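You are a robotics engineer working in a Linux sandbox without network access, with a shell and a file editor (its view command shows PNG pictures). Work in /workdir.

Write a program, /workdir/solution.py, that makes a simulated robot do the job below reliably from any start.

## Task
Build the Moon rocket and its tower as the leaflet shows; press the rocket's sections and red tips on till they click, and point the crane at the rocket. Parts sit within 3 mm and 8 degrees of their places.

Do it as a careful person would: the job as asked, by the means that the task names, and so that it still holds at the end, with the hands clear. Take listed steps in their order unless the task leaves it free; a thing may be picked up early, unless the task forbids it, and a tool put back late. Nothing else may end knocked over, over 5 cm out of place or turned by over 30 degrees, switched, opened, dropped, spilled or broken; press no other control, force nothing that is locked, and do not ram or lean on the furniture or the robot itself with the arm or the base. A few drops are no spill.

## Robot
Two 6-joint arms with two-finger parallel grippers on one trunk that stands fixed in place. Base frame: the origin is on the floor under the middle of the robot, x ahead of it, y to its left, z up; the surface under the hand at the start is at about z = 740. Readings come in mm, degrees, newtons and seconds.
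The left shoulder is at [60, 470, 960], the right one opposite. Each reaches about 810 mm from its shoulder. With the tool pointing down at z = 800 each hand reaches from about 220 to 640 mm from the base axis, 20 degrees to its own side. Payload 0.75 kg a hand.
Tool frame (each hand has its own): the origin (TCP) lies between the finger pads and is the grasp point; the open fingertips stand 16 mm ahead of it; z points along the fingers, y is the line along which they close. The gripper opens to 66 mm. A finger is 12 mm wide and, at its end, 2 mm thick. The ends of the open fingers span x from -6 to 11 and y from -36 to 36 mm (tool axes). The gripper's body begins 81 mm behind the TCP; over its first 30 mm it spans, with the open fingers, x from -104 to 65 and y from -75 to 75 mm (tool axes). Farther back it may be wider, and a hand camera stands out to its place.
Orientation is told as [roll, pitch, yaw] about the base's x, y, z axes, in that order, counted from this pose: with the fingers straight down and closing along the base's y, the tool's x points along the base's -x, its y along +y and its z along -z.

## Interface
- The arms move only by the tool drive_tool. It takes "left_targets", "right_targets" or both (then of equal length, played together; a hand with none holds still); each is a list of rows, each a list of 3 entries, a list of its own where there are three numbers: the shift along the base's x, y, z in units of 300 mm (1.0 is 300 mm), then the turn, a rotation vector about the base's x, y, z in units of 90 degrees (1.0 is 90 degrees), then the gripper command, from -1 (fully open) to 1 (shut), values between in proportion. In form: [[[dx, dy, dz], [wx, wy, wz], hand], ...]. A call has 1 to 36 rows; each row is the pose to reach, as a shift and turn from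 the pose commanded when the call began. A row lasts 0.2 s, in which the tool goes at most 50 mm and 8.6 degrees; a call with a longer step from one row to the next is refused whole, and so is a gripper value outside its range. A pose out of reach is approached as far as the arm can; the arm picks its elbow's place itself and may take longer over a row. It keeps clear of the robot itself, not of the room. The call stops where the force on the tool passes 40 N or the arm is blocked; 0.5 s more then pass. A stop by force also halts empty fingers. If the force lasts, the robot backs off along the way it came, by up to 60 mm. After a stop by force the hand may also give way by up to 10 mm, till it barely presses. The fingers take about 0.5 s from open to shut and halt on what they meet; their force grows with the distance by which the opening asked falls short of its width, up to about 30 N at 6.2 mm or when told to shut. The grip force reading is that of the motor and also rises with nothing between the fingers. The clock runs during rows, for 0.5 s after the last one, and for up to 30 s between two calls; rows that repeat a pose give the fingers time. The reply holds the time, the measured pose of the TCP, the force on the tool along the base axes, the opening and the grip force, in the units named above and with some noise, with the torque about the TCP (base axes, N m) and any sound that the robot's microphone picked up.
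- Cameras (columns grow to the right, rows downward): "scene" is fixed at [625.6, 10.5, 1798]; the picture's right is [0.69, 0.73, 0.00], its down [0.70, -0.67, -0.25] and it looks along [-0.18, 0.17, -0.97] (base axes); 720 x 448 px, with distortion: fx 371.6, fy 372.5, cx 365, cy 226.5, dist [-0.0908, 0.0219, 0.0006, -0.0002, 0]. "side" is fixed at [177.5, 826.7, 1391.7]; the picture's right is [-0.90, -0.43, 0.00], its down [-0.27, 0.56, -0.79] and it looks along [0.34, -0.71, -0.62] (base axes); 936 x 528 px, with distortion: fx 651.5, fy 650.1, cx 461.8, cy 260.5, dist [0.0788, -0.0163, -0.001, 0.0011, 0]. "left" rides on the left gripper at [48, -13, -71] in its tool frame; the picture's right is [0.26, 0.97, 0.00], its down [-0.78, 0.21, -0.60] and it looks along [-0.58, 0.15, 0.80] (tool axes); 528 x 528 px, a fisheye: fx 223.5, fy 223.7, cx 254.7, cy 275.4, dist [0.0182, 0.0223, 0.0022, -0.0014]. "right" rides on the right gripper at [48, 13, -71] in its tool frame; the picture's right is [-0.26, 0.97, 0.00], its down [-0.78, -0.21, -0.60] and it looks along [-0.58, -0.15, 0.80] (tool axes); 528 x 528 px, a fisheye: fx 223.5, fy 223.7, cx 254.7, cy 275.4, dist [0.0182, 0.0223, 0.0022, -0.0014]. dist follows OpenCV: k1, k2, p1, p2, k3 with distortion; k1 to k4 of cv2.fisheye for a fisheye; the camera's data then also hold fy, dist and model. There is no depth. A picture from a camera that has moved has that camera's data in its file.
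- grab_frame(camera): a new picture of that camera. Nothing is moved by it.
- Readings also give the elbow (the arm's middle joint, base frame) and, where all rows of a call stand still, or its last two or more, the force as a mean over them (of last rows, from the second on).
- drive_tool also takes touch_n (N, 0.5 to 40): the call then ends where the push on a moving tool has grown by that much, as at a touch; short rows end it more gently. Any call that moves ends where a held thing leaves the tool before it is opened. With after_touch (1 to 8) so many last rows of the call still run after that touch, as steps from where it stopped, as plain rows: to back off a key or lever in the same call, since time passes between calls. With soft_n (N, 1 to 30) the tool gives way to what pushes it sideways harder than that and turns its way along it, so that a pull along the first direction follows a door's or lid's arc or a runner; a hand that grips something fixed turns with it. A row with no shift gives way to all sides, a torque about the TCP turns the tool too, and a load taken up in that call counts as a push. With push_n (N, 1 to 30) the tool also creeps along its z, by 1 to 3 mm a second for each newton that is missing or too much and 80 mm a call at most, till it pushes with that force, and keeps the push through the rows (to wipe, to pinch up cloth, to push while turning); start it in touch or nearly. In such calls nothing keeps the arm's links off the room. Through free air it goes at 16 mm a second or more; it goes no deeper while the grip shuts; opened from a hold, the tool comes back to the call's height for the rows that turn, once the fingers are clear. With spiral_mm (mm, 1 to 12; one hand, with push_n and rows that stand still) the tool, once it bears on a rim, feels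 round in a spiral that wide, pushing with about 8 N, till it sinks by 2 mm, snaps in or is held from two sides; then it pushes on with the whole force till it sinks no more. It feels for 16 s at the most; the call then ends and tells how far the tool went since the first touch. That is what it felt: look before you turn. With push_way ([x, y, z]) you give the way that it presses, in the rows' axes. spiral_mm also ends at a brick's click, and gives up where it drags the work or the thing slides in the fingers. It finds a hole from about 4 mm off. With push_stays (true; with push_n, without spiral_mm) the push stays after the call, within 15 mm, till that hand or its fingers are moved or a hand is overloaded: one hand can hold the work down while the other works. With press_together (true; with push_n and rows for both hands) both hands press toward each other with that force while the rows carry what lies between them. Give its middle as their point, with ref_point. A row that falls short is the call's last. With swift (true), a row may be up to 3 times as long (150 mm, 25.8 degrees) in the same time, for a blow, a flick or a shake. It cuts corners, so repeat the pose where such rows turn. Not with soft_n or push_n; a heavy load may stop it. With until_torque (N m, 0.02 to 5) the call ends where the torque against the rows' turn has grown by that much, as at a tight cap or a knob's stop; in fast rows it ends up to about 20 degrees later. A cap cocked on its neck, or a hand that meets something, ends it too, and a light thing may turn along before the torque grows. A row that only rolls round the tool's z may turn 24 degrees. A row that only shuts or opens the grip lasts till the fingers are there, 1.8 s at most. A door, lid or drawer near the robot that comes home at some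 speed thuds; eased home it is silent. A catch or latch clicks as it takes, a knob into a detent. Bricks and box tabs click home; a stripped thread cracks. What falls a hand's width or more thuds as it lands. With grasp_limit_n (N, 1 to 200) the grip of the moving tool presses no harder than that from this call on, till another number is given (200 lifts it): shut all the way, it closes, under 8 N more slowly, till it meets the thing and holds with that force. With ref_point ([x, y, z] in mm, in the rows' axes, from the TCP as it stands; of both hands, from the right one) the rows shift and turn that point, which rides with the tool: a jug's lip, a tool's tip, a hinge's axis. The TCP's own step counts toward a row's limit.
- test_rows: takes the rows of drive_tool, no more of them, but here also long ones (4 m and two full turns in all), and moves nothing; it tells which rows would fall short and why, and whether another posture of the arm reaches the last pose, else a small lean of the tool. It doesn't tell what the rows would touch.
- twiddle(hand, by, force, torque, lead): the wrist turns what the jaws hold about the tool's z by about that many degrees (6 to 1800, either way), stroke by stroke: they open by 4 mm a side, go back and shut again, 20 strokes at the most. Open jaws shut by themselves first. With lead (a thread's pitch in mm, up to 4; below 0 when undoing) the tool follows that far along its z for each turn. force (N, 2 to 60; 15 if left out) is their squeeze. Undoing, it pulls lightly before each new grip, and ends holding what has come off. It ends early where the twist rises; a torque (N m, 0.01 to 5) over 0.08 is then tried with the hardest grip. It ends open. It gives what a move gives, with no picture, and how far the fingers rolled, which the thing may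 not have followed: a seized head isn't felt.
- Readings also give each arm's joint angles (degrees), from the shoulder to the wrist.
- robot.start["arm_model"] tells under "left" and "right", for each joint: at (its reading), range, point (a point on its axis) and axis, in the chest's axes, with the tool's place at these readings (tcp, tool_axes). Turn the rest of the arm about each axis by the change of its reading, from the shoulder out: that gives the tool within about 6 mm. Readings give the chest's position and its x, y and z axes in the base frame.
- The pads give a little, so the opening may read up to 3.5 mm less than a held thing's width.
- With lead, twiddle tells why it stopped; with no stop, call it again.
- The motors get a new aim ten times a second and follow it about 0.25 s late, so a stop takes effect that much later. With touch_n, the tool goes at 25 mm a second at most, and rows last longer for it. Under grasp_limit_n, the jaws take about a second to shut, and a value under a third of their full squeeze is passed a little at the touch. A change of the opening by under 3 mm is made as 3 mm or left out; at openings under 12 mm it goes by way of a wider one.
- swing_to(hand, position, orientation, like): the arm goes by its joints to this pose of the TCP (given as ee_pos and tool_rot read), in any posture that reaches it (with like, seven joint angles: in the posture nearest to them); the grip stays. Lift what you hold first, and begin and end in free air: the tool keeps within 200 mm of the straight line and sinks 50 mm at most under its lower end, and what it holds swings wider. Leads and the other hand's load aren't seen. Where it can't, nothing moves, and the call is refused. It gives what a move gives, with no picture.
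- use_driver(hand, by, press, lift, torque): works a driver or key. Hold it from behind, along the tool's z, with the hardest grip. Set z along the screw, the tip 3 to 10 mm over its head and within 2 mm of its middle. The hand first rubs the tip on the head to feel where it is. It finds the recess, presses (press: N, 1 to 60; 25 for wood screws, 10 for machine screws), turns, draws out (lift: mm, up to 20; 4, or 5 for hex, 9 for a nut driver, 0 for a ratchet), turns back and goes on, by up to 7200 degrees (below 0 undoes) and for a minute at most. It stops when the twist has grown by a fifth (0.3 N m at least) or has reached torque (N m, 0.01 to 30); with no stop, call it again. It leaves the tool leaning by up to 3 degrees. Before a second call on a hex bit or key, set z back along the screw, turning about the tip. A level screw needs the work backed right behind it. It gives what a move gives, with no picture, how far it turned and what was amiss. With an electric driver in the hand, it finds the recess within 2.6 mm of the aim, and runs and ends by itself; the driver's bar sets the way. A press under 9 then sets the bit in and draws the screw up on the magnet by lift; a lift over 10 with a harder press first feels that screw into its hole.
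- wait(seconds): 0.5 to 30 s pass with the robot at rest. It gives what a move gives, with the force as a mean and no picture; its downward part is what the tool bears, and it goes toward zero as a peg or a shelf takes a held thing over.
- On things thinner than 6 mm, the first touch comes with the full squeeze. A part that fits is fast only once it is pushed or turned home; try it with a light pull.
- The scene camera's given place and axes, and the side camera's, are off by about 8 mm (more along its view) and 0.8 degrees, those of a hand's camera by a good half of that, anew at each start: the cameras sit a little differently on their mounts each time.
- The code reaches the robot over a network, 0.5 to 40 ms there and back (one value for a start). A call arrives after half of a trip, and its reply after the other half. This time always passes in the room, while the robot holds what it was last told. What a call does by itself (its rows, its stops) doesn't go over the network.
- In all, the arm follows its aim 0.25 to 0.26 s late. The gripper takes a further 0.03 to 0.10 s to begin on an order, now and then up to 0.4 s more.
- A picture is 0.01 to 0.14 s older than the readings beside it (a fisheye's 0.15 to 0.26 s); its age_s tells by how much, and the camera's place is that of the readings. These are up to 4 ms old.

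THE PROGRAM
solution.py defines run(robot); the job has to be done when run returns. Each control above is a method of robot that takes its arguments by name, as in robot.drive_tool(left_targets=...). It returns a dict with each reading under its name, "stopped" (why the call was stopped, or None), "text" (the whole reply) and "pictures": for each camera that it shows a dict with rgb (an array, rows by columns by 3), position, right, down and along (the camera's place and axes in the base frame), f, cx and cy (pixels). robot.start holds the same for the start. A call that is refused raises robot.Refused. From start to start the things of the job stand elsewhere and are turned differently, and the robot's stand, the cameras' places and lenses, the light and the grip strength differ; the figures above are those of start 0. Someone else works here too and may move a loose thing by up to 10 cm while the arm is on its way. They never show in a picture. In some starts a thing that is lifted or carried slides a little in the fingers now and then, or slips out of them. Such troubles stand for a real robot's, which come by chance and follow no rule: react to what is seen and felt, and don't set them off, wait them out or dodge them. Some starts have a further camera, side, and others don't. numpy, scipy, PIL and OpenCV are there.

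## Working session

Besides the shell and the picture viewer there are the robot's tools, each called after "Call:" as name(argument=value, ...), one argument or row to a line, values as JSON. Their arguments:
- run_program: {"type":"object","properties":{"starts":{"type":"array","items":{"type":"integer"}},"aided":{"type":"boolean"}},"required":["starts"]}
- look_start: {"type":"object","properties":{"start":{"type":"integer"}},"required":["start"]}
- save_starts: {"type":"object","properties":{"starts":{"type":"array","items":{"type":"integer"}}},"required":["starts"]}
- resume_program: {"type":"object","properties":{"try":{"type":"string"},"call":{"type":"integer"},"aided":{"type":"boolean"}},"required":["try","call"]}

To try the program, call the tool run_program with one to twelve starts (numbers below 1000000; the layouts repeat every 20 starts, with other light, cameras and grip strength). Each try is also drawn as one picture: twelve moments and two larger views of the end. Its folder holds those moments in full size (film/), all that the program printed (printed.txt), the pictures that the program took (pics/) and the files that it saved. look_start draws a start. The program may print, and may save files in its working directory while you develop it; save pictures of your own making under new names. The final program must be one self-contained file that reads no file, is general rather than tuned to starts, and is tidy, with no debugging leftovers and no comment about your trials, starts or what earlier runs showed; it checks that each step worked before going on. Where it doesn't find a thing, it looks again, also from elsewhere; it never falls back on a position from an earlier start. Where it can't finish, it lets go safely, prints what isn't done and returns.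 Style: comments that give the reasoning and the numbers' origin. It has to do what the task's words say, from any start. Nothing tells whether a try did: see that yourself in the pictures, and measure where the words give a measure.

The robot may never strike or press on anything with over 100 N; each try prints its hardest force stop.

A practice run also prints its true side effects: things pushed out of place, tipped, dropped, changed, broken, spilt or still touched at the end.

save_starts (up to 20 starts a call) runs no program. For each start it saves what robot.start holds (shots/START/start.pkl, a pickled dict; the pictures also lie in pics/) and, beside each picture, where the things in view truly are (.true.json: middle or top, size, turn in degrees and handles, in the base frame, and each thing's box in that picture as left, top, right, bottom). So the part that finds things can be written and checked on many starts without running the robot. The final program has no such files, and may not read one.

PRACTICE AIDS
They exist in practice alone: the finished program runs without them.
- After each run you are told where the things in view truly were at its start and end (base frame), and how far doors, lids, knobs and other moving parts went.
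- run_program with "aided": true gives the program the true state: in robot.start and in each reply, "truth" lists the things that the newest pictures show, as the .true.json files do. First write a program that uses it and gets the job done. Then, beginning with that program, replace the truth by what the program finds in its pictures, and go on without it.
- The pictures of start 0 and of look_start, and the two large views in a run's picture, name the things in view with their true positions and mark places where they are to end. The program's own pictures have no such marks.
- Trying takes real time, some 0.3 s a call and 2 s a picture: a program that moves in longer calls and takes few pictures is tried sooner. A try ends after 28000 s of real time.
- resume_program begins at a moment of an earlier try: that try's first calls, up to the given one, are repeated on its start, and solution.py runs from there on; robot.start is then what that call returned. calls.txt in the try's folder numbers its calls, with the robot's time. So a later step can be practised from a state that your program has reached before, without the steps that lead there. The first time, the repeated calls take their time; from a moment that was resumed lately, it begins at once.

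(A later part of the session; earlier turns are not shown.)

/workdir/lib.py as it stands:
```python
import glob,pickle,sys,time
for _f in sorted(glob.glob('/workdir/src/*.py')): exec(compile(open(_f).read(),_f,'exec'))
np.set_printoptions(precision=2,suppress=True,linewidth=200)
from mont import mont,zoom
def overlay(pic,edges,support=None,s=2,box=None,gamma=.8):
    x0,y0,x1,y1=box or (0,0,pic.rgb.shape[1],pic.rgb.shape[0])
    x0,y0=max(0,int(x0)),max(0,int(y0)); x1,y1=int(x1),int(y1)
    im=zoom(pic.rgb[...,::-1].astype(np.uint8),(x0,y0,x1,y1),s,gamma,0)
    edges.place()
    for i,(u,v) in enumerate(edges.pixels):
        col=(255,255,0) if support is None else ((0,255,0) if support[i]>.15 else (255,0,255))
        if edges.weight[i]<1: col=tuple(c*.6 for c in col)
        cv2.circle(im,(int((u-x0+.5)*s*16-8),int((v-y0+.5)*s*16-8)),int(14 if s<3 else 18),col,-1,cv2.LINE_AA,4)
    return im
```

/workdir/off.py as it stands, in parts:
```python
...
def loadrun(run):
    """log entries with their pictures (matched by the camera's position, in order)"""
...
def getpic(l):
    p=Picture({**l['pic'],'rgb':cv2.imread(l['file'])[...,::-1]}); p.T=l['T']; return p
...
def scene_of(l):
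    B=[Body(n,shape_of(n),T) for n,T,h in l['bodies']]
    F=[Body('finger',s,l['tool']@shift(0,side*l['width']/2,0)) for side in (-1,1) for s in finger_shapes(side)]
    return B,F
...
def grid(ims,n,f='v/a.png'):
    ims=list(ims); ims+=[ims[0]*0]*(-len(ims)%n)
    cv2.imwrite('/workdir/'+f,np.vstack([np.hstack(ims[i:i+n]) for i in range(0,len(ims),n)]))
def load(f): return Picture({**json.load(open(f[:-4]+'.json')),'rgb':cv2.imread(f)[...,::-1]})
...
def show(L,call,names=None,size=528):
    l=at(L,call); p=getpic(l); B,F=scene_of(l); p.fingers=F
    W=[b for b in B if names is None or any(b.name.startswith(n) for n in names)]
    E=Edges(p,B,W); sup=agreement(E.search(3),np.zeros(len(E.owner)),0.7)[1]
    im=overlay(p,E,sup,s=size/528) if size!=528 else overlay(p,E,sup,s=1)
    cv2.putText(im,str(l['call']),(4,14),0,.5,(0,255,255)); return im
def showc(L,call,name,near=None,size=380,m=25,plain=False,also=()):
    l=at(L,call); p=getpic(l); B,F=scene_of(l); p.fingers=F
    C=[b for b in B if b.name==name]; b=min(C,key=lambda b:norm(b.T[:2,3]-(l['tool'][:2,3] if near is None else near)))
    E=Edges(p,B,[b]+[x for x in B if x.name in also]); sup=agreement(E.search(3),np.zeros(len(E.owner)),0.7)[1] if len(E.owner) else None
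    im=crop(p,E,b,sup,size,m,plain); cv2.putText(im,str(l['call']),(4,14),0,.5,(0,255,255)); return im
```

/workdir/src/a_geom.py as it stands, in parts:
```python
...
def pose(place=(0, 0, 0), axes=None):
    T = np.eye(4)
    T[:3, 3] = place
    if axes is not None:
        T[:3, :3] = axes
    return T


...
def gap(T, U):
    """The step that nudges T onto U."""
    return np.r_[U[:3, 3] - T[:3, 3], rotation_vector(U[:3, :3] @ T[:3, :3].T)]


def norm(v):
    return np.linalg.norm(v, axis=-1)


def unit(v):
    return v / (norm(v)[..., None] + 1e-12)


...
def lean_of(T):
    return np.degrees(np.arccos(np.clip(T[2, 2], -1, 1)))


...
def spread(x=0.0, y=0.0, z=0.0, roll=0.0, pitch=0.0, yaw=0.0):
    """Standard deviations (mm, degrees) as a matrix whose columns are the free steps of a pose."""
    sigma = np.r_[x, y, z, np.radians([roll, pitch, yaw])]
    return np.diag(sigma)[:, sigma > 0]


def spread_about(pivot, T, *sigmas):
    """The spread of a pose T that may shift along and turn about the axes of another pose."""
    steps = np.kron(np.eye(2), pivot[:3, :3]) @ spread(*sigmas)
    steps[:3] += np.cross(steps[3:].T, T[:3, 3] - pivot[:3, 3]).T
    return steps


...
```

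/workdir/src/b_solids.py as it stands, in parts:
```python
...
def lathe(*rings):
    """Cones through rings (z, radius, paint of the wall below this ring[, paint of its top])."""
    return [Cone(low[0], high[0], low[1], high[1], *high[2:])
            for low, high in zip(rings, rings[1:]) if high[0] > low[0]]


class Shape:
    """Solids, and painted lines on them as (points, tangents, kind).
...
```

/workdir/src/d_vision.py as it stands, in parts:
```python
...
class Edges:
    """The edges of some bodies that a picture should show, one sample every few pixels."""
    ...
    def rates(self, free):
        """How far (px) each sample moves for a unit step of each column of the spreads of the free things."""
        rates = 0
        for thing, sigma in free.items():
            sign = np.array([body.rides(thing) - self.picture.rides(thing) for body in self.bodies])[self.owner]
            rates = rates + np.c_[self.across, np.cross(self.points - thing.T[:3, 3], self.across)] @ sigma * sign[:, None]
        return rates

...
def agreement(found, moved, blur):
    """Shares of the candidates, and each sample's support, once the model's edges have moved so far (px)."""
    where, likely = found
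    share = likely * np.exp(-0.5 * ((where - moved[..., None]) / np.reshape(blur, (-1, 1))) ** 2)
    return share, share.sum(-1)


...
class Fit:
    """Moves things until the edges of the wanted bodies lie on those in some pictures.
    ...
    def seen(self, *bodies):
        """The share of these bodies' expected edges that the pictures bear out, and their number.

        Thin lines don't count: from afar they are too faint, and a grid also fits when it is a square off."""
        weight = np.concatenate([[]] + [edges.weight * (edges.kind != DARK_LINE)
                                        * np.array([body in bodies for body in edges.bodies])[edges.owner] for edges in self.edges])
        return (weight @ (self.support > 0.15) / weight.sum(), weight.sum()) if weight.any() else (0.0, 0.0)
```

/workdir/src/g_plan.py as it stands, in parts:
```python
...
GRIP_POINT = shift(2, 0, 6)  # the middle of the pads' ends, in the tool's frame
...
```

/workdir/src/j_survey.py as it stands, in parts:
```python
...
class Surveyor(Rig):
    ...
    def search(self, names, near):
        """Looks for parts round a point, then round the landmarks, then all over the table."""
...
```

View /workdir/v/a.png

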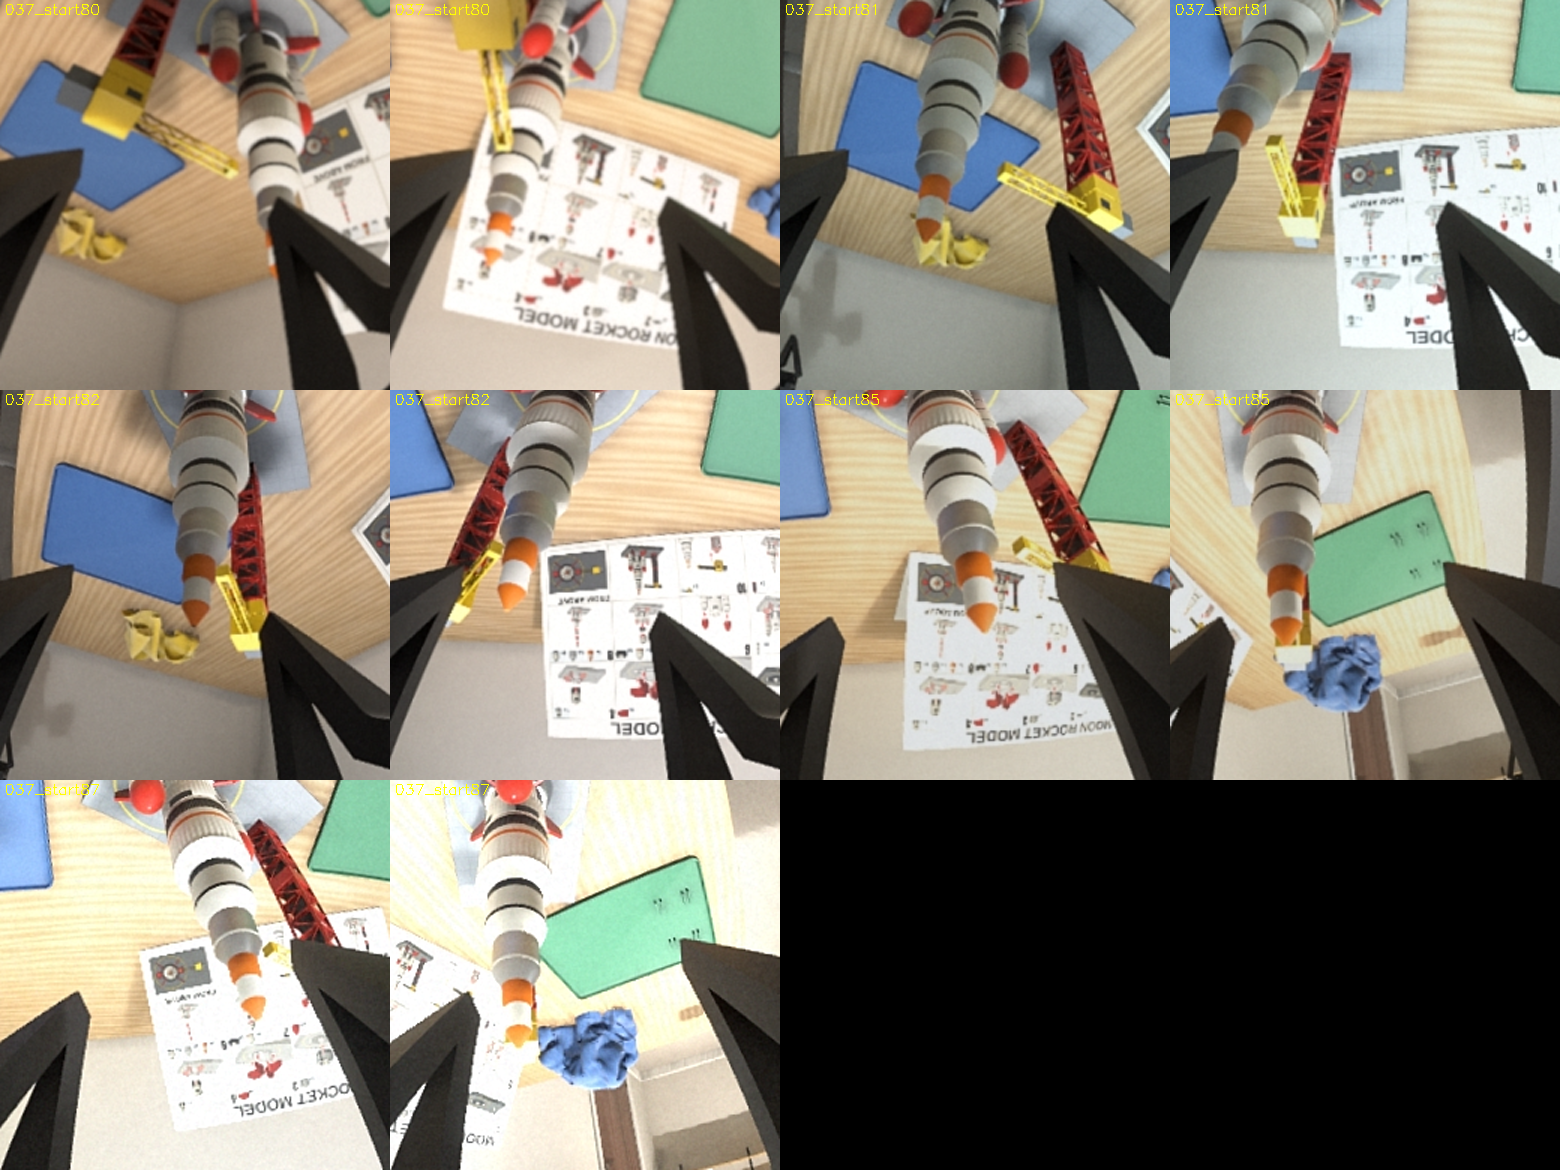

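```bash
cd /workdir && export OMP_NUM_THREADS=1 && awk '$1>=265 && $1<=366' runs/037_start85/log.txt | grep -v "bear" | cut -c1-230; cat > t1.py <<'E'
from off import *
L=loadrun('037_start85')
calls=[l['call'] for l in L if 272<=l['call']<=352]; calls=sorted(set(calls)); print(calls)
grid([showc(L,c,'tip',size=390,m=45,also=('booster',)) for c in calls[-12:]],4)
E
python t1.py
```

```text
 265   548  travel right [ 280. -520. 1040.] [1.1 1.2 0.2] q [-13. -25. 118.   1.  87. -14.] bias [ 0.  -0.  -0.  -0.   0.1 -0.1]
 265   548 TAKE tip [439. 168. 744.] lean 0 left tilt 34 grip [ 0.  0. 13.] to red tip
 267   557  travel left [438. 166. 826.] [-1.8 -1.2  0.2] q [ -51.   44.   73.   29.   78. -125.] bias [ 0.2  0.1 -0.3 -0.1  0.2  0.1]
 268   557   look g 0.66/266 arm [ 1.3 -0.2  1.2] | tip 1.00/109 [ 0.4  0.7  0.   0.   0.  -0. ]  
 269   559   move [-0.7  1.  -1.9]  F [-1.2  2.5  1.2]
 270   559   look g 0.65/263 arm [ 0.3 -0.  -0.1] | tip 0.95/112 [ 0.3  0.2  0.   0.   0.  -0. ]  
 271   560   move [ 0.8  0.7 -0.3]  F [ 3.4 -4.5 -2.8]
 272   563   move [-0.1  0.4 -0.1]  F [-3.7  4.1  2. ]
 273   563   look g 0.66/216 arm [-0.1 -0.1 -0.3] | tip 0.89/105 [ 0.2  0.2  0.   0.   0.  -0. ]  
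 274   565   grip 0 -> 25.2 17.0 [0.2 0.2 0.1]
 275   567   move [ 0.   0.1 -0.6]  F [ 4.8 -4.4 -2.9]
 276   567   look g 0.74/234 MOVED[ 2.7 -0.2 -1. ] arm [-0.2 -0.  -0. ] | tip 0.71/88 [-0.   0.1  0.3 -0.2 -0.1  0.1]  
 276   567  MOUNT
 278   578  travel left [415. -40. 914.] [-1.   0.   2.5] q [-48.  40.  64. -30.  51.  54.] bias [ 0.1  0.1 -0.2  0.1  0.1  0. ]
 279   578   look b 0.95/79 p 0.99/283 arm [ 1.2 -0.4 -0.1] | tip 0.88/91 [-2.3  0.   1.5 -0.1 -5.3  0.1] | booster 0.77/185 [-0.3  0.6 -0.2  0.   0.  -0. ] part [ 0.9 -3.  35.5 -5.5 -0.4  0. ] 
 280   581   move [0.8 0.5 0.3] part [ 0.9  0.5 12.1 -0.1 -0.2 -0. ] F [-4.6  6.1 -0.4]
 281   581   look b 0.91/58 p 0.98/331 arm [ 0.1 -0.2 -0.4] | tip 0.89/96 [ 0.  -0.1 -0.1  0.1 -0.2 -0.1] | booster 0.75/146 [-0.   0.1 -0.   0.   0.  -0. ] part [ 2.   0.5 11.6 -0.4 -0.2  0.1] 
 282   582   move [ 0.1  0.8 -0.1] part [-0.   0.9 11.2  0.1  0.3  0.2] F [-5.3  6.4 -0.7]
 283   584   move [ 0.9 -2.9  4.9] part [ 1.  -3.2  6.7 -0.8 -0.3  0.2] F [ 1.2 -1.4  6.2]
 291   598   stir 1.2 part [ 0.3  0.3  4.4  0.1 -0.2 -0.1] F [ 0.3 -0.2  5.7]
 292   599   move [ 1.1 -1.4  4.4] part [ 1.2 -1.5  4.5 -0.4 -0.4  0.2] F [ 0.4 -1.1  4.5]
 297   606   grip 42.0 -> 42.2 0.0 [ 1.7 -1.5  0.8]
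 297   606  PRESS_HOME
 298   607   move [-0.1  1.7 -1.9]  F [ 0.7 -0.1 -1.7]
 299   607   look b 0.94/70 p 0.98/330 arm [ 0.  -0.3 -0. ] | tip 0.54/109 [-1.6  0.4  0.8  0.   0.  -0. ]  
 300   608   move [-1.4 -0.3  0.4]  F [-2.4  3.5  1.3]
 301   609   move [-0.9 -0.9  0. ]  F [-5.6  6.1 -0.5]
 302   610   move [-0.1 -0.5  0.1]  F [ 2.9 -4.4 -1. ]
 303         !! ['stopped in row 1 (left hand): the held thing left the tool; the commanded pose is now the measured one']
 303   612   grip 13 -> 12.2 0.0 [ 0.2 -0.1  0.7]
 309   620   grip 42.0 -> 42.4 0.0 [-0.3  0.6 -0.9]
 310   622   move [-1.1  0.9 -5.3]  F [-0.2 -0.9 -2.8]
 311   622   look b 0.96/60 p 0.95/334 arm [-0.  -0.6 -0.3] | tip 0.16/102 [-1.2  1.3 -0.5  0.   0.  -0. ]  
 312   623   move [-0.3 -1.3 -0.6]  F [ 2.7 -3.4 -1.9]
 313   624   move [ 0.2 -0.1 -0. ]  F [ 5.4 -6.9 -1.4]
 314   626   grip 13 -> 13.3 0.1 [-1.2  1.8 -0.5]
 319   632   grip 42.0 -> 42.4 0.1 [ 0.1  0.9 -0.9]
 320   634   move [ 0.3  1.5 -1.1]  F [ 0.4 -1.7 -3.4]
 321   634   look b 0.98/65 p 0.96/331 arm [ 0.1 -0.1  0.4] | tip 0.15/109 [-0.6  0.6 -0.6  0.   0.   0. ]  
 322   635   move [ 1.  -0.   0.7]  F [-3.6  4.   0.9]
 323   637   grip 13 -> 12.5 0.1 [ 0.1 -0.3  0.1]
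 329   645   grip 42.0 -> 41.5 0.0 [-0.4  0.5  0. ]
 330   647   move [ 0.2  1.5 -1.4]  F [-0.2 -0.6 -1.9]
 331   647   look b 0.98/65 p 0.96/332 arm [ 0.3 -0.  -0.2] | tip 0.17/110 [-0.  -0.5 -0.4  0.   0.  -0. ]  
 332   648   move [-1.4  0.7  1.2]  F [ 3.1 -3.3 -0.1]
 333   649   move [0.4 0.6 0.5]  F [-5.3  6.5 -0.2]
 334   651   grip 13 -> 12.7 0.0 [ 0.1 -1.1  0.1]
 340   658   grip 42.0 -> 41.6 0.0 [-1.1  1.5 -3.6]
 341   660   move [ 0.7  0.  -2.4]  F [-0.5  0.6 -3.5]
 342   660   look b 0.96/62 p 0.95/334 arm [-0.1  0.1 -0.2] | tip 0.14/103 [ 0.   0.1 -0.3  0.   0.   0. ]  
 343   662   move [ 1.4 -0.6  1.5]  F [ 4.2 -4.1 -0.7]
 344   662   move [ 0.3 -0.4 -0.2]  F [ 5.5 -5.9 -1.3]
 345   664   grip 13 -> 12.7 0.1 [0.  0.3 0.1]
 350   671   grip 42.0 -> 41.6 0.1 [-1.   2.1 -3.3]
 351   673   move [-0.7  0.8 -1.7]  F [ 1.6 -0.2 -3.8]
 351   673  CONFIRM
 352   673   look b 0.97/83 p 0.93/311 arm [ 0.5  0.  -0. ] | tip 0.31/91 [ 2.4 -1.5  1.7 -0.2 -1.3 -0. ]  
 352       MISHAP the tip isn't in its place
 352   673  SEARCH
 356   685   move [ 0.4 -0.4  1.2]  F [0.9 0.7 2. ]
 356   685  travel left [ 280.  520. 1040.] [ 0.4 -0.4  1.2] q [ 13. -26. 119.  -2.  85.  14.] bias [ 0.1  0.   0.1 -0.  -0.1  0.1]
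 357   692  travel right [371. -96. 950.] [-0.4 -1.1  0.1] q [50. 20. 84.  1. 67. -1.] bias [ 0.   0.1 -0.2 -0.   0.1 -0.1]
 358   692   look g 0.92/99 b 0.92/103 p 0.96/263 arm [ 0.6 -0.2  1.4]  
 359   696  travel right [371. -96. 925.] [ 0.4  1.1 -0.5] q [52. 24. 83. -7. 66. 44.] bias [-0.  -0.1  0.1  0.1 -0.  -0.2]
 360   696   look g 0.89/73 b 0.97/149 p 0.95/303 arm [-0.1 -0.2  0.6]  
 361   701  travel right [371. -96. 925.] [ 0.5  0.5 -1.3] q [ 47.  23.  84.   8.  66. -47.] bias [ 0.  -0.  -0.  -0.   0.2 -0. ]
 362   701   look g 0.95/147 b 0.87/105 p 0.94/281 arm [0.4 0.  1.2]  
 363   705  travel right [371. -96. 905.] [ 0.7  0.2 -0.4] q [50. 37. 65.  1. 89. -1.] bias [ 0.  -0.   0.1  0.1  0.1 -0.1]
 364   705   look g 0.95/65 b 0.95/134 p 0.99/286 arm [ 0. -0. -0.]  
 364   705  ALIGN [0. 0. 0.] [-1.1 -0.4 -0.3]
 365   718  travel right [ 280. -520. 1040.] [ 0.9  0.2 -1.3] q [-13. -25. 118.   1.  87. -14.] bias [-0.  -0.2  0.1  0.   0.1 -0.1]
 365   718 TAKE tip [362.  31. 774.] lean 96 left tilt 90 grip [ 0.  0. 13.] to red tip
[273, 276, 279, 281, 299, 311, 321, 331, 342, 352]
```

View /workdir/v/a.png

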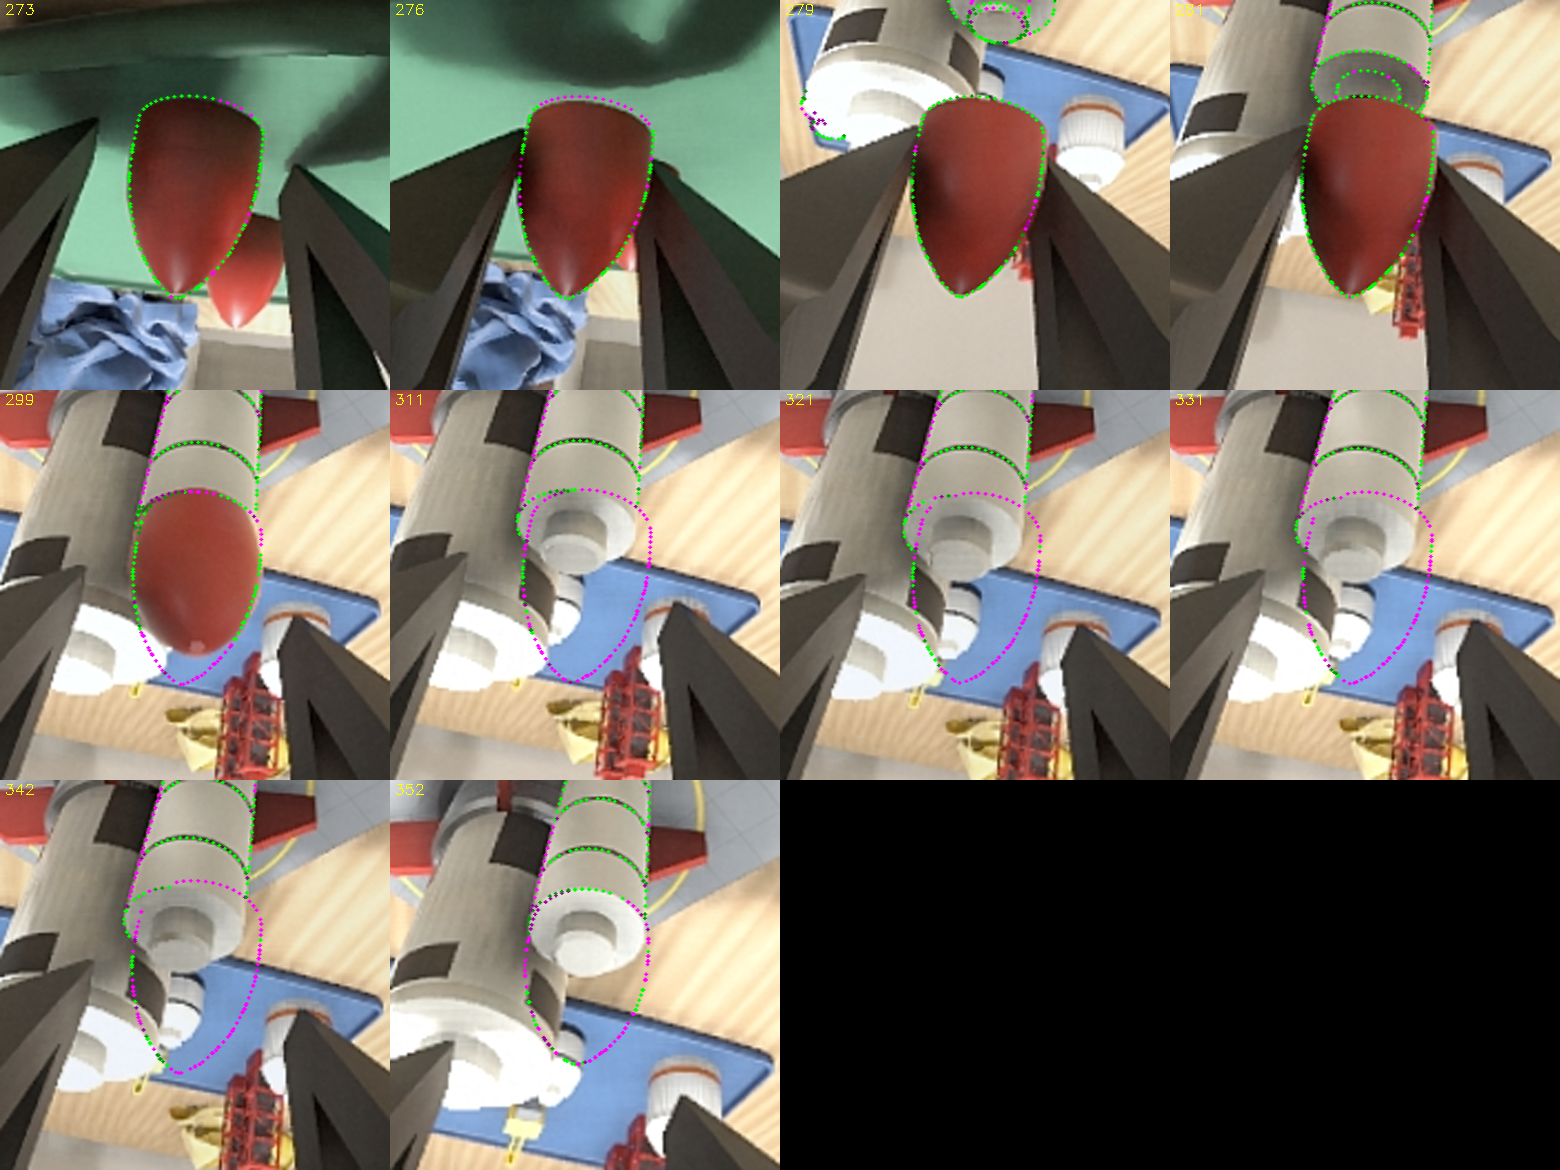

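```bash
cd /workdir && export OMP_NUM_THREADS=1 && awk '$1>=342 && $1<=392' runs/037_start87/log.txt | cut -c1-200 | grep -v "look g.* arm \[[^]]*\]  $"; grep FIND runs/037_start87/log.txt | tail -8; cat > t1.py <<'E'
from off import *
L=loadrun('037_start87')
calls=[l['call'] for l in L if 350<=l['call']<=389]; calls=sorted(set(calls)); print(calls)
grid([show(L,c,['tip','pad']) for c in (354,365,377)],3)
E
python t1.py
```

```text
 342   692   look g 0.86/70 b 0.98/139 p 0.84/204 arm [-0.5  0.2 -0.2] | tip 0.83/61 [-0.5  0.1  0.2  0.3  0.8 -0. ]  
 342   692 TAKE tip [439. 159. 744.] lean 0 left tilt 0 grip [ 0.  0. 13.] to [322. -14. 740.]
 343   700  travel left [440. 158. 826.] [-2.1  0.4  2.7] q [-40.  36.  81.   0.  62.   6.] bias [ 0.2  0.2  0.1 -0.  -0.2  0.2]
 344   700   look g 0.87/194 p 0.86/129 arm [ 0.1 -0.1  0.9] | tip 1.00/79 [-1.4 -0.7  0.   0.   0.  -0. ]  
 345   702   move [-1.2  0.8 -0.1]  F [ 0.9 -0.1  2.3]
 346   702   look g 0.91/158 p 0.80/143 arm [-0.3 -0.3 -0.7] | tip 1.00/99 [-0.1  0.   0.   0.   0.  -0. ]  
 347   705   move [-0.6  0.  -1.1]  F [-3.5  3.7  3.2]
 348   705   look g 0.85/117 p 0.78/158 arm [ 0.2 -0.5 -0.2] | tip 0.85/124 [-0.9  0.7  0.   0.   0.  -0. ]  
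 349   707   grip 0 -> 24.6 17.6 [ 0.3 -1.   0. ]
 350   709   move [ 1.  -0.6 -1.8]  F [ 0.6  0.  -3. ]
 351   709   look g 0.88/122 p 0.84/106 arm [ 0.   0.  -0.1] | tip 0.94/112 [-0.5  0.  -1.2 -0.3 -5.  -0. ]  
 351   709  SET_DOWN
 352   715  travel left [325. -18. 782.] [-4.3 -1.6  1.2] q [-62.  58.  49.   0.  77.  -0.] bias [ 0.3  0.2 -0.   0.1 -0.1  0.2]
 353   715   look g 0.36/57 b 1.00/38 p 0.56/199 arm [-0.2  0.2  0.6] | tip 0.95/113 [-0.2 -0.1 -0.4  0.2  0.   0. ] part [-3.6 -1.7 26.9 -0.4  0.2 -0.4] 
 354   717   move [ 1.5  0.7 -0.1] part [ 1.5  0.7  4.9  0.   0.  -0.1] F [-3.5  6.6  2.2]
 355   719   move [ 2.3 -0.2  4.7] part [ 2.4 -0.3  2.7 -0.2 -0.1  0. ] F [-2.7  6.3  8.1]
 356   720     bear 4 trim [0. 0.] off [ 2.3 -0.3  2.7 -0.2 -0.1  0. ] F [ 3.9 -4.8  3. ] w 24.6
 357   722     bear 4 trim [-1.9  0.2] off [ 2.2 -0.3  2.7 -0.1 -0.2  0.1] F [ 4.1 -4.7  2.2] w 24.6
 358   723     bear 4 trim [-3.5  0.5] off [ 1.5  0.7  1.7 -0.1 -0.2  0.2] F [ 3.1 -3.8  1.3] w 24.6
 359   724     bear 8 trim [-3.5 -0.1] off [ 0.5  0.7  2.  -0.2 -0.2  0.1] F [ 2.8 -4.   5.8] w 24.6
 360   726     bear 8 trim [-3.5 -0.7] off [ 0.4  0.8  2.  -0.2 -0.2  0.1] F [ 1.7 -1.1  4.7] w 24.6
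 361   727     bear 8 trim [-3.5 -1.3] off [-0.1  1.2  1.8 -0.  -0.1  0.1] F [-0.2  4.7  4.9] w 24.6
 362   728     bear 0 trim [0. 0.] off [ 1.3 -1.8  8.3 -0.3 -0.3  0.1] F [-3.3  6.7  1.7] w 24.6
 363   730   grip 42.0 -> 41.7 0.0 [ 0.1 -0.1 -0. ]
 364   732   move [ 0.8 -0.9 -0.3]  F [ 1.9 -3.5 -2.8]
 365   732   look g 0.70/82 b 1.00/48 p 0.49/243 arm [-0.6  0.1  0. ] | tip 0.12/91 [2.4 0.5 0.  0.  0.  0. ]  
 365       MISHAP the tip isn't where it was
 365   732  SEARCH
 367   742  travel left [ 280.  520. 1040.] [-0.5 -1.2 -2.5] q [ 12. -25. 119.   1.  85.  14.] bias [ 0.3  0.  -0.1 -0.  -0.   0.2]
 368   750  travel right [288. -76. 950.] [-3.1  0.1 -1.6] q [61. 16. 91. -2. 64.  5.] bias [-0.1  0.  -0.   0.1  0.  -0.2]
 370   754  travel right [288. -76. 925.] [0.4 1.6 0.9] q [63. 19. 91. -9. 63. 50.] bias [-0.1  0.   0.1  0.1 -0.  -0.1]
 372   759  travel right [288. -76. 925.] [ 2.2 -1.  -0.4] q [ 57.  19.  91.   6.  63. -42.] bias [ 0.   0.   0.1  0.  -0.1  0.1]
 374   763  travel right [288. -76. 905.] [ 0.2  1.1 -2. ] q [61. 32. 75. -2. 84.  4.] bias [-0.1  0.1  0.   0.1  0.1 -0. ]
 375   763  ALIGN [0. 0. 0.] [0. 0. 0.]
 375   763 TAKE tip [334. -16. 740.] lean 0 right tilt 0 grip [ 0.  0. 13.] to red tip
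 376   768  travel right [335. -15. 822.] [-0.8 -0.8  0.6] q [59. 46. 65. -2. 70.  8.] bias [-0.1  0.1  0.   0.1 -0.1 -0.2]
 377   768   look g 0.98/96 b 0.98/59 p 0.70/273 arm [-0.8  0.3  0.8] | tip 0.10/82 [6.3 0.3 0.  0.  0.  0. ]  
 377       MISHAP the tip isn't where it was
 377   768  SEARCH
 378   773  travel right [297. -76. 950.] [ 1.5 -0.5 -1.2] q [59. 17. 90. -2. 64.  4.] bias [-0.   0.1 -0.   0.1  0.  -0.1]
 380   777  travel right [297. -76. 925.] [ 0.7  0.2 -2.1] q [62. 20. 90. -9. 63. 50.] bias [-0.   0.  -0.   0.1  0.1 -0.2]
 382   782  travel right [297. -76. 925.] [0.6 0.3 0.2] q [ 56.  20.  90.   6.  64. -42.] bias [ 0.  -0.   0.1 -0.  -0.  -0. ]
 384   787  travel right [297. -76. 905.] [ 0.  -1.   0.5] q [60. 32. 73. -2. 85.  4.] bias [ 0.   0.1 -0.1  0.1 -0.   0. ]
 385   787  ALIGN [0. 0. 0.] [-4.7 -2.  -2.1]
 385   787 TAKE tip [355.  29. 740.] lean 0 right tilt 12 grip [ 0.  0. 13.] to red tip
 386   792  travel right [356.  30. 822.] [ 4.   1.1 -0.2] q [59. 48. 61. -1. 59. -2.] bias [ 0.1 -0.2  0.5  0.2 -0.2 -0.1]
 387   792   look g 0.93/102 p 0.68/257 arm [-0.4  0.1 -0.4] | tip 1.00/104 [-0.6 -0.   0.   0.   0.  -0. ]  
 388   794   move [-0.3  2.   2.3]  F [-0.1  1.2  1.6]
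 389   794   look g 1.00/88 p 0.64/242 arm [ 0.3 -0.   0.2] | tip 0.91/107 [-0.1  0.   0.   0.   0.  -0. ]  
 390   795   move [-1.2  0.1 -1.8]  F [1.  0.6 0.5]
 391   798   move [-0.3 -1.9 -0.2]  F [-1.1 -2.2  1.7]
 392   798   look g 0.99/89 p 0.61/225 arm [ 0.1 -0.1 -0.1] | tip 0.85/133 [ 0.3 -0.3  0.   0.   0.  -0. ]  
           FIND booster 0.78 [535. 219. 744.] yaw -2 lean 0 views 12 cpu 3.1
           FIND tip 0.95 [470. 208. 757.] yaw -55 lean 100 views 12 cpu 2.7
           FIND capsule 0.89 [ 355. -314.  744.] yaw -7 lean 0 views 12 cpu 0.5
           FIND tip 0.96 [334. -16. 740.] yaw -4 lean 0 views 4 cpu 0.2
           FIND tip 0.96 [355.  29. 740.] yaw 5 lean 0 views 4 cpu 0.2
           FIND capsule 0.43 [ 217. -264.  751.] yaw -79 lean 86 views 4 cpu 1.8
           FIND capsule 0.38 [ 210. -276.  752.] yaw -55 lean 89 views 4 cpu 1.8
           FIND capsule 0.85 [ 352. -316.  744.] yaw 6 lean 0 views 3 cpu 0.2
[351, 353, 365, 369, 371, 373, 375, 377, 379, 381, 383, 385, 387, 389]
```

View /workdir/v/a.png

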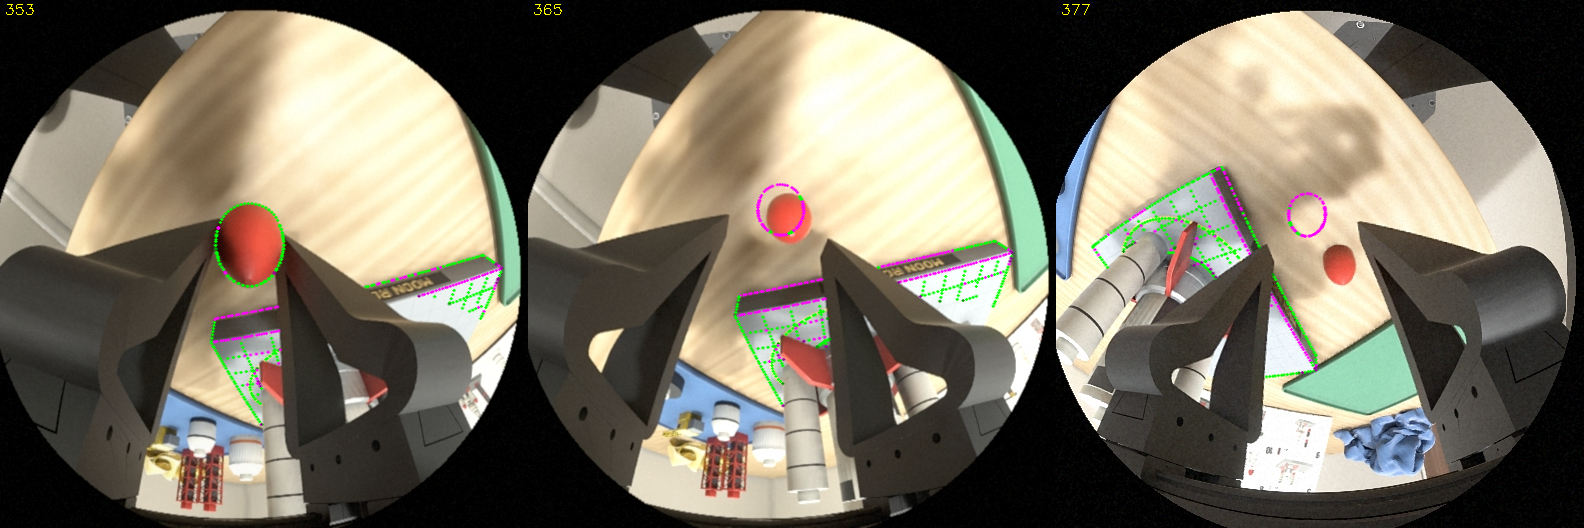

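```bash
cd /workdir && export OMP_NUM_THREADS=1 && sed -n '1,/^class Fit/p' src/d_vision.py | sed -n '/^class Edges/,$p' | head -120; cat lib.py; grep -n "def spread\|def resting_spread\|def spread_about\|def lies\|def lean_of" -A7 src/*.py | cut -d- -f3- | head -70
```

```text
class Edges:
    """The edges of some bodies that a picture should show, one sample every few pixels."""

    FIELDS = "owner group kind local tangent contrast slack weight".split()

    def __init__(self, picture, bodies, wanted, spacing=3.0):
        self.picture, self.bodies = picture, bodies + picture.fingers
        eye = picture.T[:3, 3]
        runs = []
        for body in wanted:
            local_eye = apply(inverse(body.T), eye)
            lines = [(*edge, STEP) for solid in body.shape.solids for edge in solid.edges(local_eye)]
            runs += [(self.bodies.index(body), *line) for line in lines + body.shape.lines]
        sizes = [len(run[1]) for run in runs]
        self.owner, self.kind = (np.repeat([run[k] for run in runs], sizes) for k in (0, 3))
        self.local, self.tangent = (np.vstack([run[k] for run in runs]) for k in (1, 2))
        self.group = np.repeat(np.arange(len(runs)), sizes)
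        self.contrast, self.slack, self.weight = np.zeros((sum(sizes), 3)), np.ones((sum(sizes), 2)), np.ones(sum(sizes))
        self.place()
        strides = np.r_[0, np.minimum(norm(np.diff(self.pixels, axis=0)), spacing)]
        self.keep(picture.shows(self.pixels) & (np.diff(np.cumsum(strides) // spacing, prepend=-1) > 0))
        self.judge()

    def keep(self, mask):
        for field in self.FIELDS:
            setattr(self, field, getattr(self, field)[mask])
        self.place()

    def place(self):
        """Projects the samples. 'across' is how far (px) an edge moves for each mm that it is shifted."""
        poses = np.array([body.T for body in self.bodies])[self.owner]
        self.points = np.einsum("nij,nj->ni", poses[:, :3, :3], self.local) + poses[:, :3, 3]
        tangent = np.einsum("nij,nj->ni", poses[:, :3, :3], self.tangent)
        self.sight = self.points - self.picture.T[:3, 3]
        self.side = unit(np.cross(self.sight, tangent))
        self.pixels, ahead, beside = self.picture.project(self.points + 0.1 * np.stack([0 * tangent, tangent, self.side]))
        self.along = unit(ahead - self.pixels)
        self.normal = self.along[:, ::-1] * (-1, 1)
        rate = 10 * ((beside - self.pixels) * self.normal).sum(1)
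        self.normal *= np.sign(rate)[:, None]
        self.across = self.side * abs(rate)[:, None]
        self.doubt = np.array([body.shape.doubt for body in self.bodies])[self.owner] * abs(rate)

    def judge(self):
        """Casts rays 0.3 and 2.2 px to both sides: drops hidden samples, and distrusts crowded ones."""
        offsets = np.array([-2.2, -0.3, 0.3, 2.2])[:, None, None] / self.picture.focal
        rays = unit(unit(self.sight) + offsets * self.side).reshape(-1, 3)
        found = cast(self.bodies, self.picture.T[:3, 3], rays)
        far_a, a, b, far_b = zip(*(np.split(field, 4) for field in found))
        distance = norm(self.sight)
        own = [(hit[1] == self.owner) & (abs(hit[0] - distance) < 2 + 0.03 * distance) for hit in (a, b)]
        free = np.minimum(a[0], b[0]) > 0.97 * distance - 2
        # Light comes from above, so tops are brighter than walls.
        shade = [PAINT_LOG[hit[3]] + np.log(0.65 + 0.35 * np.maximum(hit[2][:, 2:], 0)) for hit in (a, b)]
        self.contrast = shade[1] - shade[0]
        self.slack = np.c_[0.3 * np.maximum(PAINT_SLACK[a[3]], PAINT_SLACK[b[3]]) + 0.45 * abs(self.contrast.mean(1)),
                           np.hypot(HUE_SLACK[a[3]], HUE_SLACK[b[3]])]
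        rounded = np.array([body.shape.rounded for body in self.bodies] + [False])

        def alike(p, q):
            smooth = ((p[2] * q[2]).sum(1) > 0.85) & (abs(p[0] - q[0]) < 0.08 * p[0])
            return (p[1] == q[1]) & (p[3] == q[3]) & (smooth | rounded[p[1]])

        self.weight = np.where(alike(a, far_a) & alike(b, far_b), 1.0, 0.15)
        faint = (self.kind == DARK_LINE) & (norm(self.across) < 1.15)  # thinner than half a pixel
        self.keep((own[0] | own[1]) & free & ~faint & (alike(a, b) == (self.kind != STEP)))

    def rates(self, free):
        """How far (px) each sample moves for a unit step of each column of the spreads of the free things."""
        rates = 0
        for thing, sigma in free.items():
            sign = np.array([body.rides(thing) - self.picture.rides(thing) for body in self.bodies])[self.owner]
            rates = rates + np.c_[self.across, np.cross(self.points - thing.T[:3, 3], self.across)] @ sigma * sign[:, None]
        return rates

    def precision(self, doubt):
        """Each sample scatters by 0.3 px, and all along one edge may share a bias of 0.15 px and the model's error."""
        return self.weight / (0.3 ** 2 + (0.15 ** 2 + doubt ** 2) * np.bincount(self.group, self.weight)[self.group])

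    def search(self, reach):
        """Finds what could be each edge within reach (px): offsets and likelihoods, samples x candidates."""
        offsets = np.arange(-2 * int(reach) - 10, 2 * int(reach) + 11) / 2
        line = self.pixels[:, None] + offsets[:, None] * self.normal[:, None]
        colour = np.mean([self.picture.sample(line + k * self.along[:, None]) for k in (-1, 0, 1)], axis=0)
        level = gaussian_filter1d(colour.mean(2), 4, axis=1) + 25
        response = norm(gaussian_filter1d(colour, 1.4, axis=1, order=1)) / level / 0.035
        for kind, channel, width, faint in ((DARK_LINE, (0.33, 0.33, 0.33), 2.2, 0.0012),
                                            (YELLOW_LINE, (-0.5, -0.5, 1), 3.6, 0.0015)):
            rows = self.kind == kind
            ridge = gaussian_filter1d(colour[rows] @ channel, width, axis=1, order=2, truncate=6)
            response[rows] = np.maximum(ridge, 0) / level[rows] / faint
        before, here, after = response[:, 7:-9], response[:, 8:-8], response[:, 9:-7]
        peak = (here > before) & (here >= after)
        likely = np.where(peak, here ** 2 / (here ** 2 + 1), 0)
        # The change of colour across a true edge is about what the two paints give.
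        logs = np.log(colour + 6)
        miss = logs[:, 12:-4] - logs[:, 4:-12] - self.contrast[:, None]
        bright = miss.mean(2)
        cost = (bright / self.slack[:, :1]) ** 2 + (norm(miss - bright[..., None]) / self.slack[:, 1:]) ** 2
        likely *= np.where(self.kind[:, None] == STEP, 0.08 + 0.92 * np.exp(-cost / 2), 1)
        where = offsets[8:-8] + 0.25 * (after - before) / np.maximum(2 * here - before - after, 1e-9) * peak
        best = np.argsort(-likely, axis=1)[:, :2 + int(reach) // 3]
        return np.take_along_axis(where, best, 1), np.take_along_axis(likely, best, 1)


def agreement(found, moved, blur):
    """Shares of the candidates, and each sample's support, once the model's edges have moved so far (px)."""
    where, likely = found
    share = likely * np.exp(-0.5 * ((where - moved[..., None]) / np.reshape(blur, (-1, 1))) ** 2)
    return share, share.sum(-1)


def settle(found, rates, weight, vote, prior, start, blurs):
    """Least squares with soft matches, from coarse to fine. Returns the steps, their information and a score."""
    x = start
    for blur in blurs:
        share, support = agreement(found, rates @ x, blur)
        aim = (share * found[0]).sum(1) / (support + 1e-9)
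        w = weight * support / (support + 0.15) * np.minimum(1, 1.7 * blurs[-1] / blur)
        information = rates.T @ (rates * w[:, None]) + np.eye(len(x))
import glob,pickle,sys,time
for _f in sorted(glob.glob('/workdir/src/*.py')): exec(compile(open(_f).read(),_f,'exec'))
np.set_printoptions(precision=2,suppress=True,linewidth=200)
from mont import mont,zoom
def overlay(pic,edges,support=None,s=2,box=None,gamma=.8):
    x0,y0,x1,y1=box or (0,0,pic.rgb.shape[1],pic.rgb.shape[0])
    x0,y0=max(0,int(x0)),max(0,int(y0)); x1,y1=int(x1),int(y1)
    im=zoom(pic.rgb[...,::-1].astype(np.uint8),(x0,y0,x1,y1),s,gamma,0)
    edges.place()
    for i,(u,v) in enumerate(edges.pixels):
        col=(255,255,0) if support is None else ((0,255,0) if support[i]>.15 else (255,0,255))
        if edges.weight[i]<1: col=tuple(c*.6 for c in col)
        cv2.circle(im,(int((u-x0+.5)*s*16-8),int((v-y0+.5)*s*16-8)),int(14 if s<3 else 18),col,-1,cv2.LINE_AA,4)
    return im
src/a_geom.py:80:def lean_of(T):
    return np.degrees(np.arccos(np.clip(T[2, 2], -1, 1)))


src/a_geom.py:84:def lies(body):
    return lean_of(body.T) > 30


def wrap(angle, period=360.0):
    return (angle + period / 2) % period - period / 2


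src/a_geom.py:92:def spread(x=0.0, y=0.0, z=0.0, roll=0.0, pitch=0.0, yaw=0.0):
    """Standard deviations (mm, degrees) as a matrix whose columns are the free steps of a pose."""
    sigma = np.r_[x, y, z, np.radians([roll, pitch, yaw])]
    return np.diag(sigma)[:, sigma > 0]


src/a_geom.py:98:def spread_about(pivot, T, *sigmas):
    """The spread of a pose T that may shift along and turn about the axes of another pose."""
    steps = np.kron(np.eye(2), pivot[:3, :3]) @ spread(*sigmas)
    steps[:3] += np.cross(steps[3:].T, T[:3, 3] - pivot[:3, 3]).T
    return steps


class Frame:

src/h_find.py:167:def resting_spread(part, doubt):
    """How a part that rests on something flat may be off: in place and heading, and a little in lean if it lies."""
    middle = part.T @ shift(*part.shape.middle)
    lean = 1.5 * doubt if lies(part) else 0
    free = spread_about(shift(*middle[:3, 3]), part.T, doubt, doubt, 0.1 * lean, lean, lean, doubt * min(80 / part.shape.radius, 2.5))
    if part.name == "fin" and not lean:  # its holder lets it lean by some 10 degrees either way
        free = np.c_[free, spread_about(part.T, part.T, 0, 0, 0, 2 * doubt)]
    return free
```

```bash
cd /workdir && export OMP_NUM_THREADS=1 && cat > tipfit.py <<'E'
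from off import *
import os
if not os.path.exists('tips.pkl'):
    D=[]
    for run in sorted(glob.glob('runs/03[2-7]_*')):
        L=loadrun(run[5:]); seen=set()
        for l in L:
            if l['file'] is None or l['file'] in seen: continue
            for k,(n,T,h) in enumerate(l['bodies']):
                if n=='tip' and norm(T[:3,3]-l['T'][:3,3])<150: D.append((run,l,k)); seen.add(l['file'])
    pickle.dump(D,open('tips.pkl','wb'))
D=pickle.load(open('tips.pkl','rb')); print(len(D))
Z=np.array([0,4,8,13,18,23,27,30.5,34.5]); R=np.interp(Z,[0,7,13,19,24.5,28.5,32,34.5],[13,13,12.5,11.1,9.1,6.7,4,1])
P=[]
for run,l,k in D:
    p=getpic(l); B,F=scene_of(l); p.fingers=F; b=B[k]; held=l['bodies'][k][2]
    mode='held' if held else 'lying' if lean_of(b.T)>30 else 'stand' if b.T[2,3]<770 else 'on'
    P.append((run,l['call'],p,[b]+[x for x in B if x is not b and norm(x.T[:3,3]-b.T[:3,3])<200],b,mode,b.T,l['tool']))
for it in range(4):
    S=Shape(lathe((0,R[0]),*((z,r,'red') for z,r in zip(Z[1:],R[1:]))),rounded=True)
    H=np.zeros((10,10)); g=np.zeros(10); sh=[]; sw={}; res=[]
    for run,call,p,B,b,mode,T0,tool in P:
        b.shape=S; b.T=T0
        sig={'held':spread_about(tool@GRIP_POINT,T0,2,.5,2,.7,4,.7),'lying':spread(2,2,1,4,4,4),'stand':spread(2,2,1,.4,.4),'on':spread(2,2,1.5,1.2,1.2)}[mode]
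        f=Fit([p],B,[b],{b:sig},None,(4,3)); s,c=f.seen(b)
        if s<.7 or c<60: continue
        E=Edges(p,B,[b]); found=E.search(3); share,sup=agreement(found,np.zeros(len(E.owner)),1.0)
        aim=(share*found[0]).sum(1)/(sup+1e-9); w=E.weight*sup/(sup+.15)/.5**2
        rad=unit(E.local*(1,1,0))@b.T[:3,:3].T
        A=np.stack([np.interp(E.local[:,2],Z,np.eye(9)[j])*(E.across*rad).sum(1) for j in range(9)]+[(E.across@b.T[:3,2])*E.local[:,2]/34.5],1)
        J=E.rates({b:sig}); M=np.linalg.inv(J.T@(J*w[:,None])+np.eye(J.shape[1])); C=A.T@(J*w[:,None])
        H+=A.T@(A*w[:,None])-C@M@C.T; g+=A.T@(w*aim)-C@M@(J.T@(w*aim)-f.x)
        sh.append(s); res.append(np.sqrt(w@aim**2/w.sum()))
        if mode=='stand' and norm(p.T[:3,3]-T0[:3,3])<110:
            b.T=T0; f=Fit([p],B,[b],{b:spread_about(tool@GRIP_POINT,T0,2,.5,2,.7,4,.7)},None,(4,3)); d=tool[:3,:3].T@gap(pose(),pose(axes=b.T[:3,:3]@T0[:3,:3].T))[3:]
            sw.setdefault('stand',[]).append(np.degrees(d[1]))
    d=np.linalg.solve(H+np.eye(10)*4,g)
    print(len(sh),'share %.3f rms %.3f'%(np.mean(sh),np.mean(res)),{k:(len(v),np.mean(v).round(1),np.std(v).round(1)) for k,v in sw.items()},'\n Z',Z,'\n R',R,'\n d',d,flush=True)
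    R=R+d[:9]; Z=Z*(1+d[9]/34.5)
E
time python tipfit.py
```

```text
bash: 11751 Killed                     python tipfit.py

real	5m6.518s
user	0m21.221s
sys	2m20.817s
```

```bash
cd /workdir && free -m; ls -la tips.pkl; du -sh runs; df -h . | tail -1; sed -n '1,/^class Edges/p' src/d_vision.py | head -62
```

```text
               total        used        free      shared  buff/cache   available
Mem:            3984         249        3830          13          59        3735
Swap:              0           0           0
-rw-r--r-- 1 agent agent 3993929 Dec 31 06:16 tips.pkl
3.5G	runs
/dev/vda        252G  5.2G   76G   7% /
# ------------------------------------------------------------------ pictures

class Picture(Frame):
    """A picture with its lens. T is the camera's pose (right, down, along), as read at first."""

    def __init__(self, data):
        self.data = data
        self.rgb = np.asarray(data["rgb"], np.float32)
        u, _, v = np.linalg.svd(np.c_[data["right"], data["down"], data["along"]])
        self.read = pose(data["position"], u @ v)
        super().__init__(self.read)
        self.focal = float(data["f"])
        self.fisheye = data.get("model") == "fisheye"
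        self.fingers = []

    def freeze(self, anchor=None):
        """Leaves a hand's picture where it was taken, as seen from an anchor or the room, and the fingers in it too."""
        self.attach(anchor)
        for finger in self.fingers:
            finger.attach(self)

    def project(self, points):
        T = self.T
        x, y, z = np.moveaxis((points - T[:3, 3]) @ T[:3, :3], -1, 0)
        k = self.data.get("dist", np.zeros(5))
        if self.fisheye:
            r = np.hypot(x, y) + 1e-9
            angle = np.minimum(np.arctan2(r, z), 1.5)
            a2 = angle * angle
            scale = angle * (1 + a2 * (k[0] + a2 * (k[1] + a2 * (k[2] + a2 * k[3])))) / r
            x, y = x * scale, y * scale
        else:
            x, y = x / np.maximum(z, 1), y / np.maximum(z, 1)
            r2 = np.minimum(x * x + y * y, 2)
            scale = 1 + r2 * (k[0] + r2 * (k[1] + r2 * k[4]))
            x, y = (x * scale + 2 * k[2] * x * y + k[3] * (r2 + 2 * x * x),
                    y * scale + 2 * k[3] * x * y + k[2] * (r2 + 2 * y * y))
        return np.stack([self.focal * x + self.data["cx"], self.data.get("fy", self.focal) * y + self.data["cy"]], -1)

    def rays(self, pixels):
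        """The directions that pixels look along, in the base frame."""
        lens = np.array([[self.focal, 0, self.data["cx"]], [0, self.data.get("fy", self.focal), self.data["cy"]], [0, 0, 1]])
        undistort = cv2.fisheye.undistortPoints if self.fisheye else cv2.undistortPoints
        flat = undistort(pixels.reshape(-1, 1, 2).astype(float), lens, np.array(self.data.get("dist", np.zeros(5)), float))
        return unit(np.c_[flat[:, 0], np.ones(len(flat))]) @ self.T[:3, :3].T

    def shows(self, pixels, margin=6):
        rows, columns = self.rgb.shape[:2]
        inside = np.all((pixels > margin) & (pixels < (columns - margin, rows - margin)), axis=-1)
        if self.fisheye:  # the lens's image circle is as wide as the picture
            inside &= norm(pixels - (self.data["cx"], self.data["cy"])) < columns / 2 - margin
        return inside

    def sample(self, pixels, image=None):
        """Colours at pixels given as an array of rows x columns x 2."""
        image = self.rgb if image is None else image
        return cv2.remap(image, pixels.astype(np.float32), None, cv2.INTER_LINEAR, borderMode=cv2.BORDER_REPLICATE)


class Edges:
```

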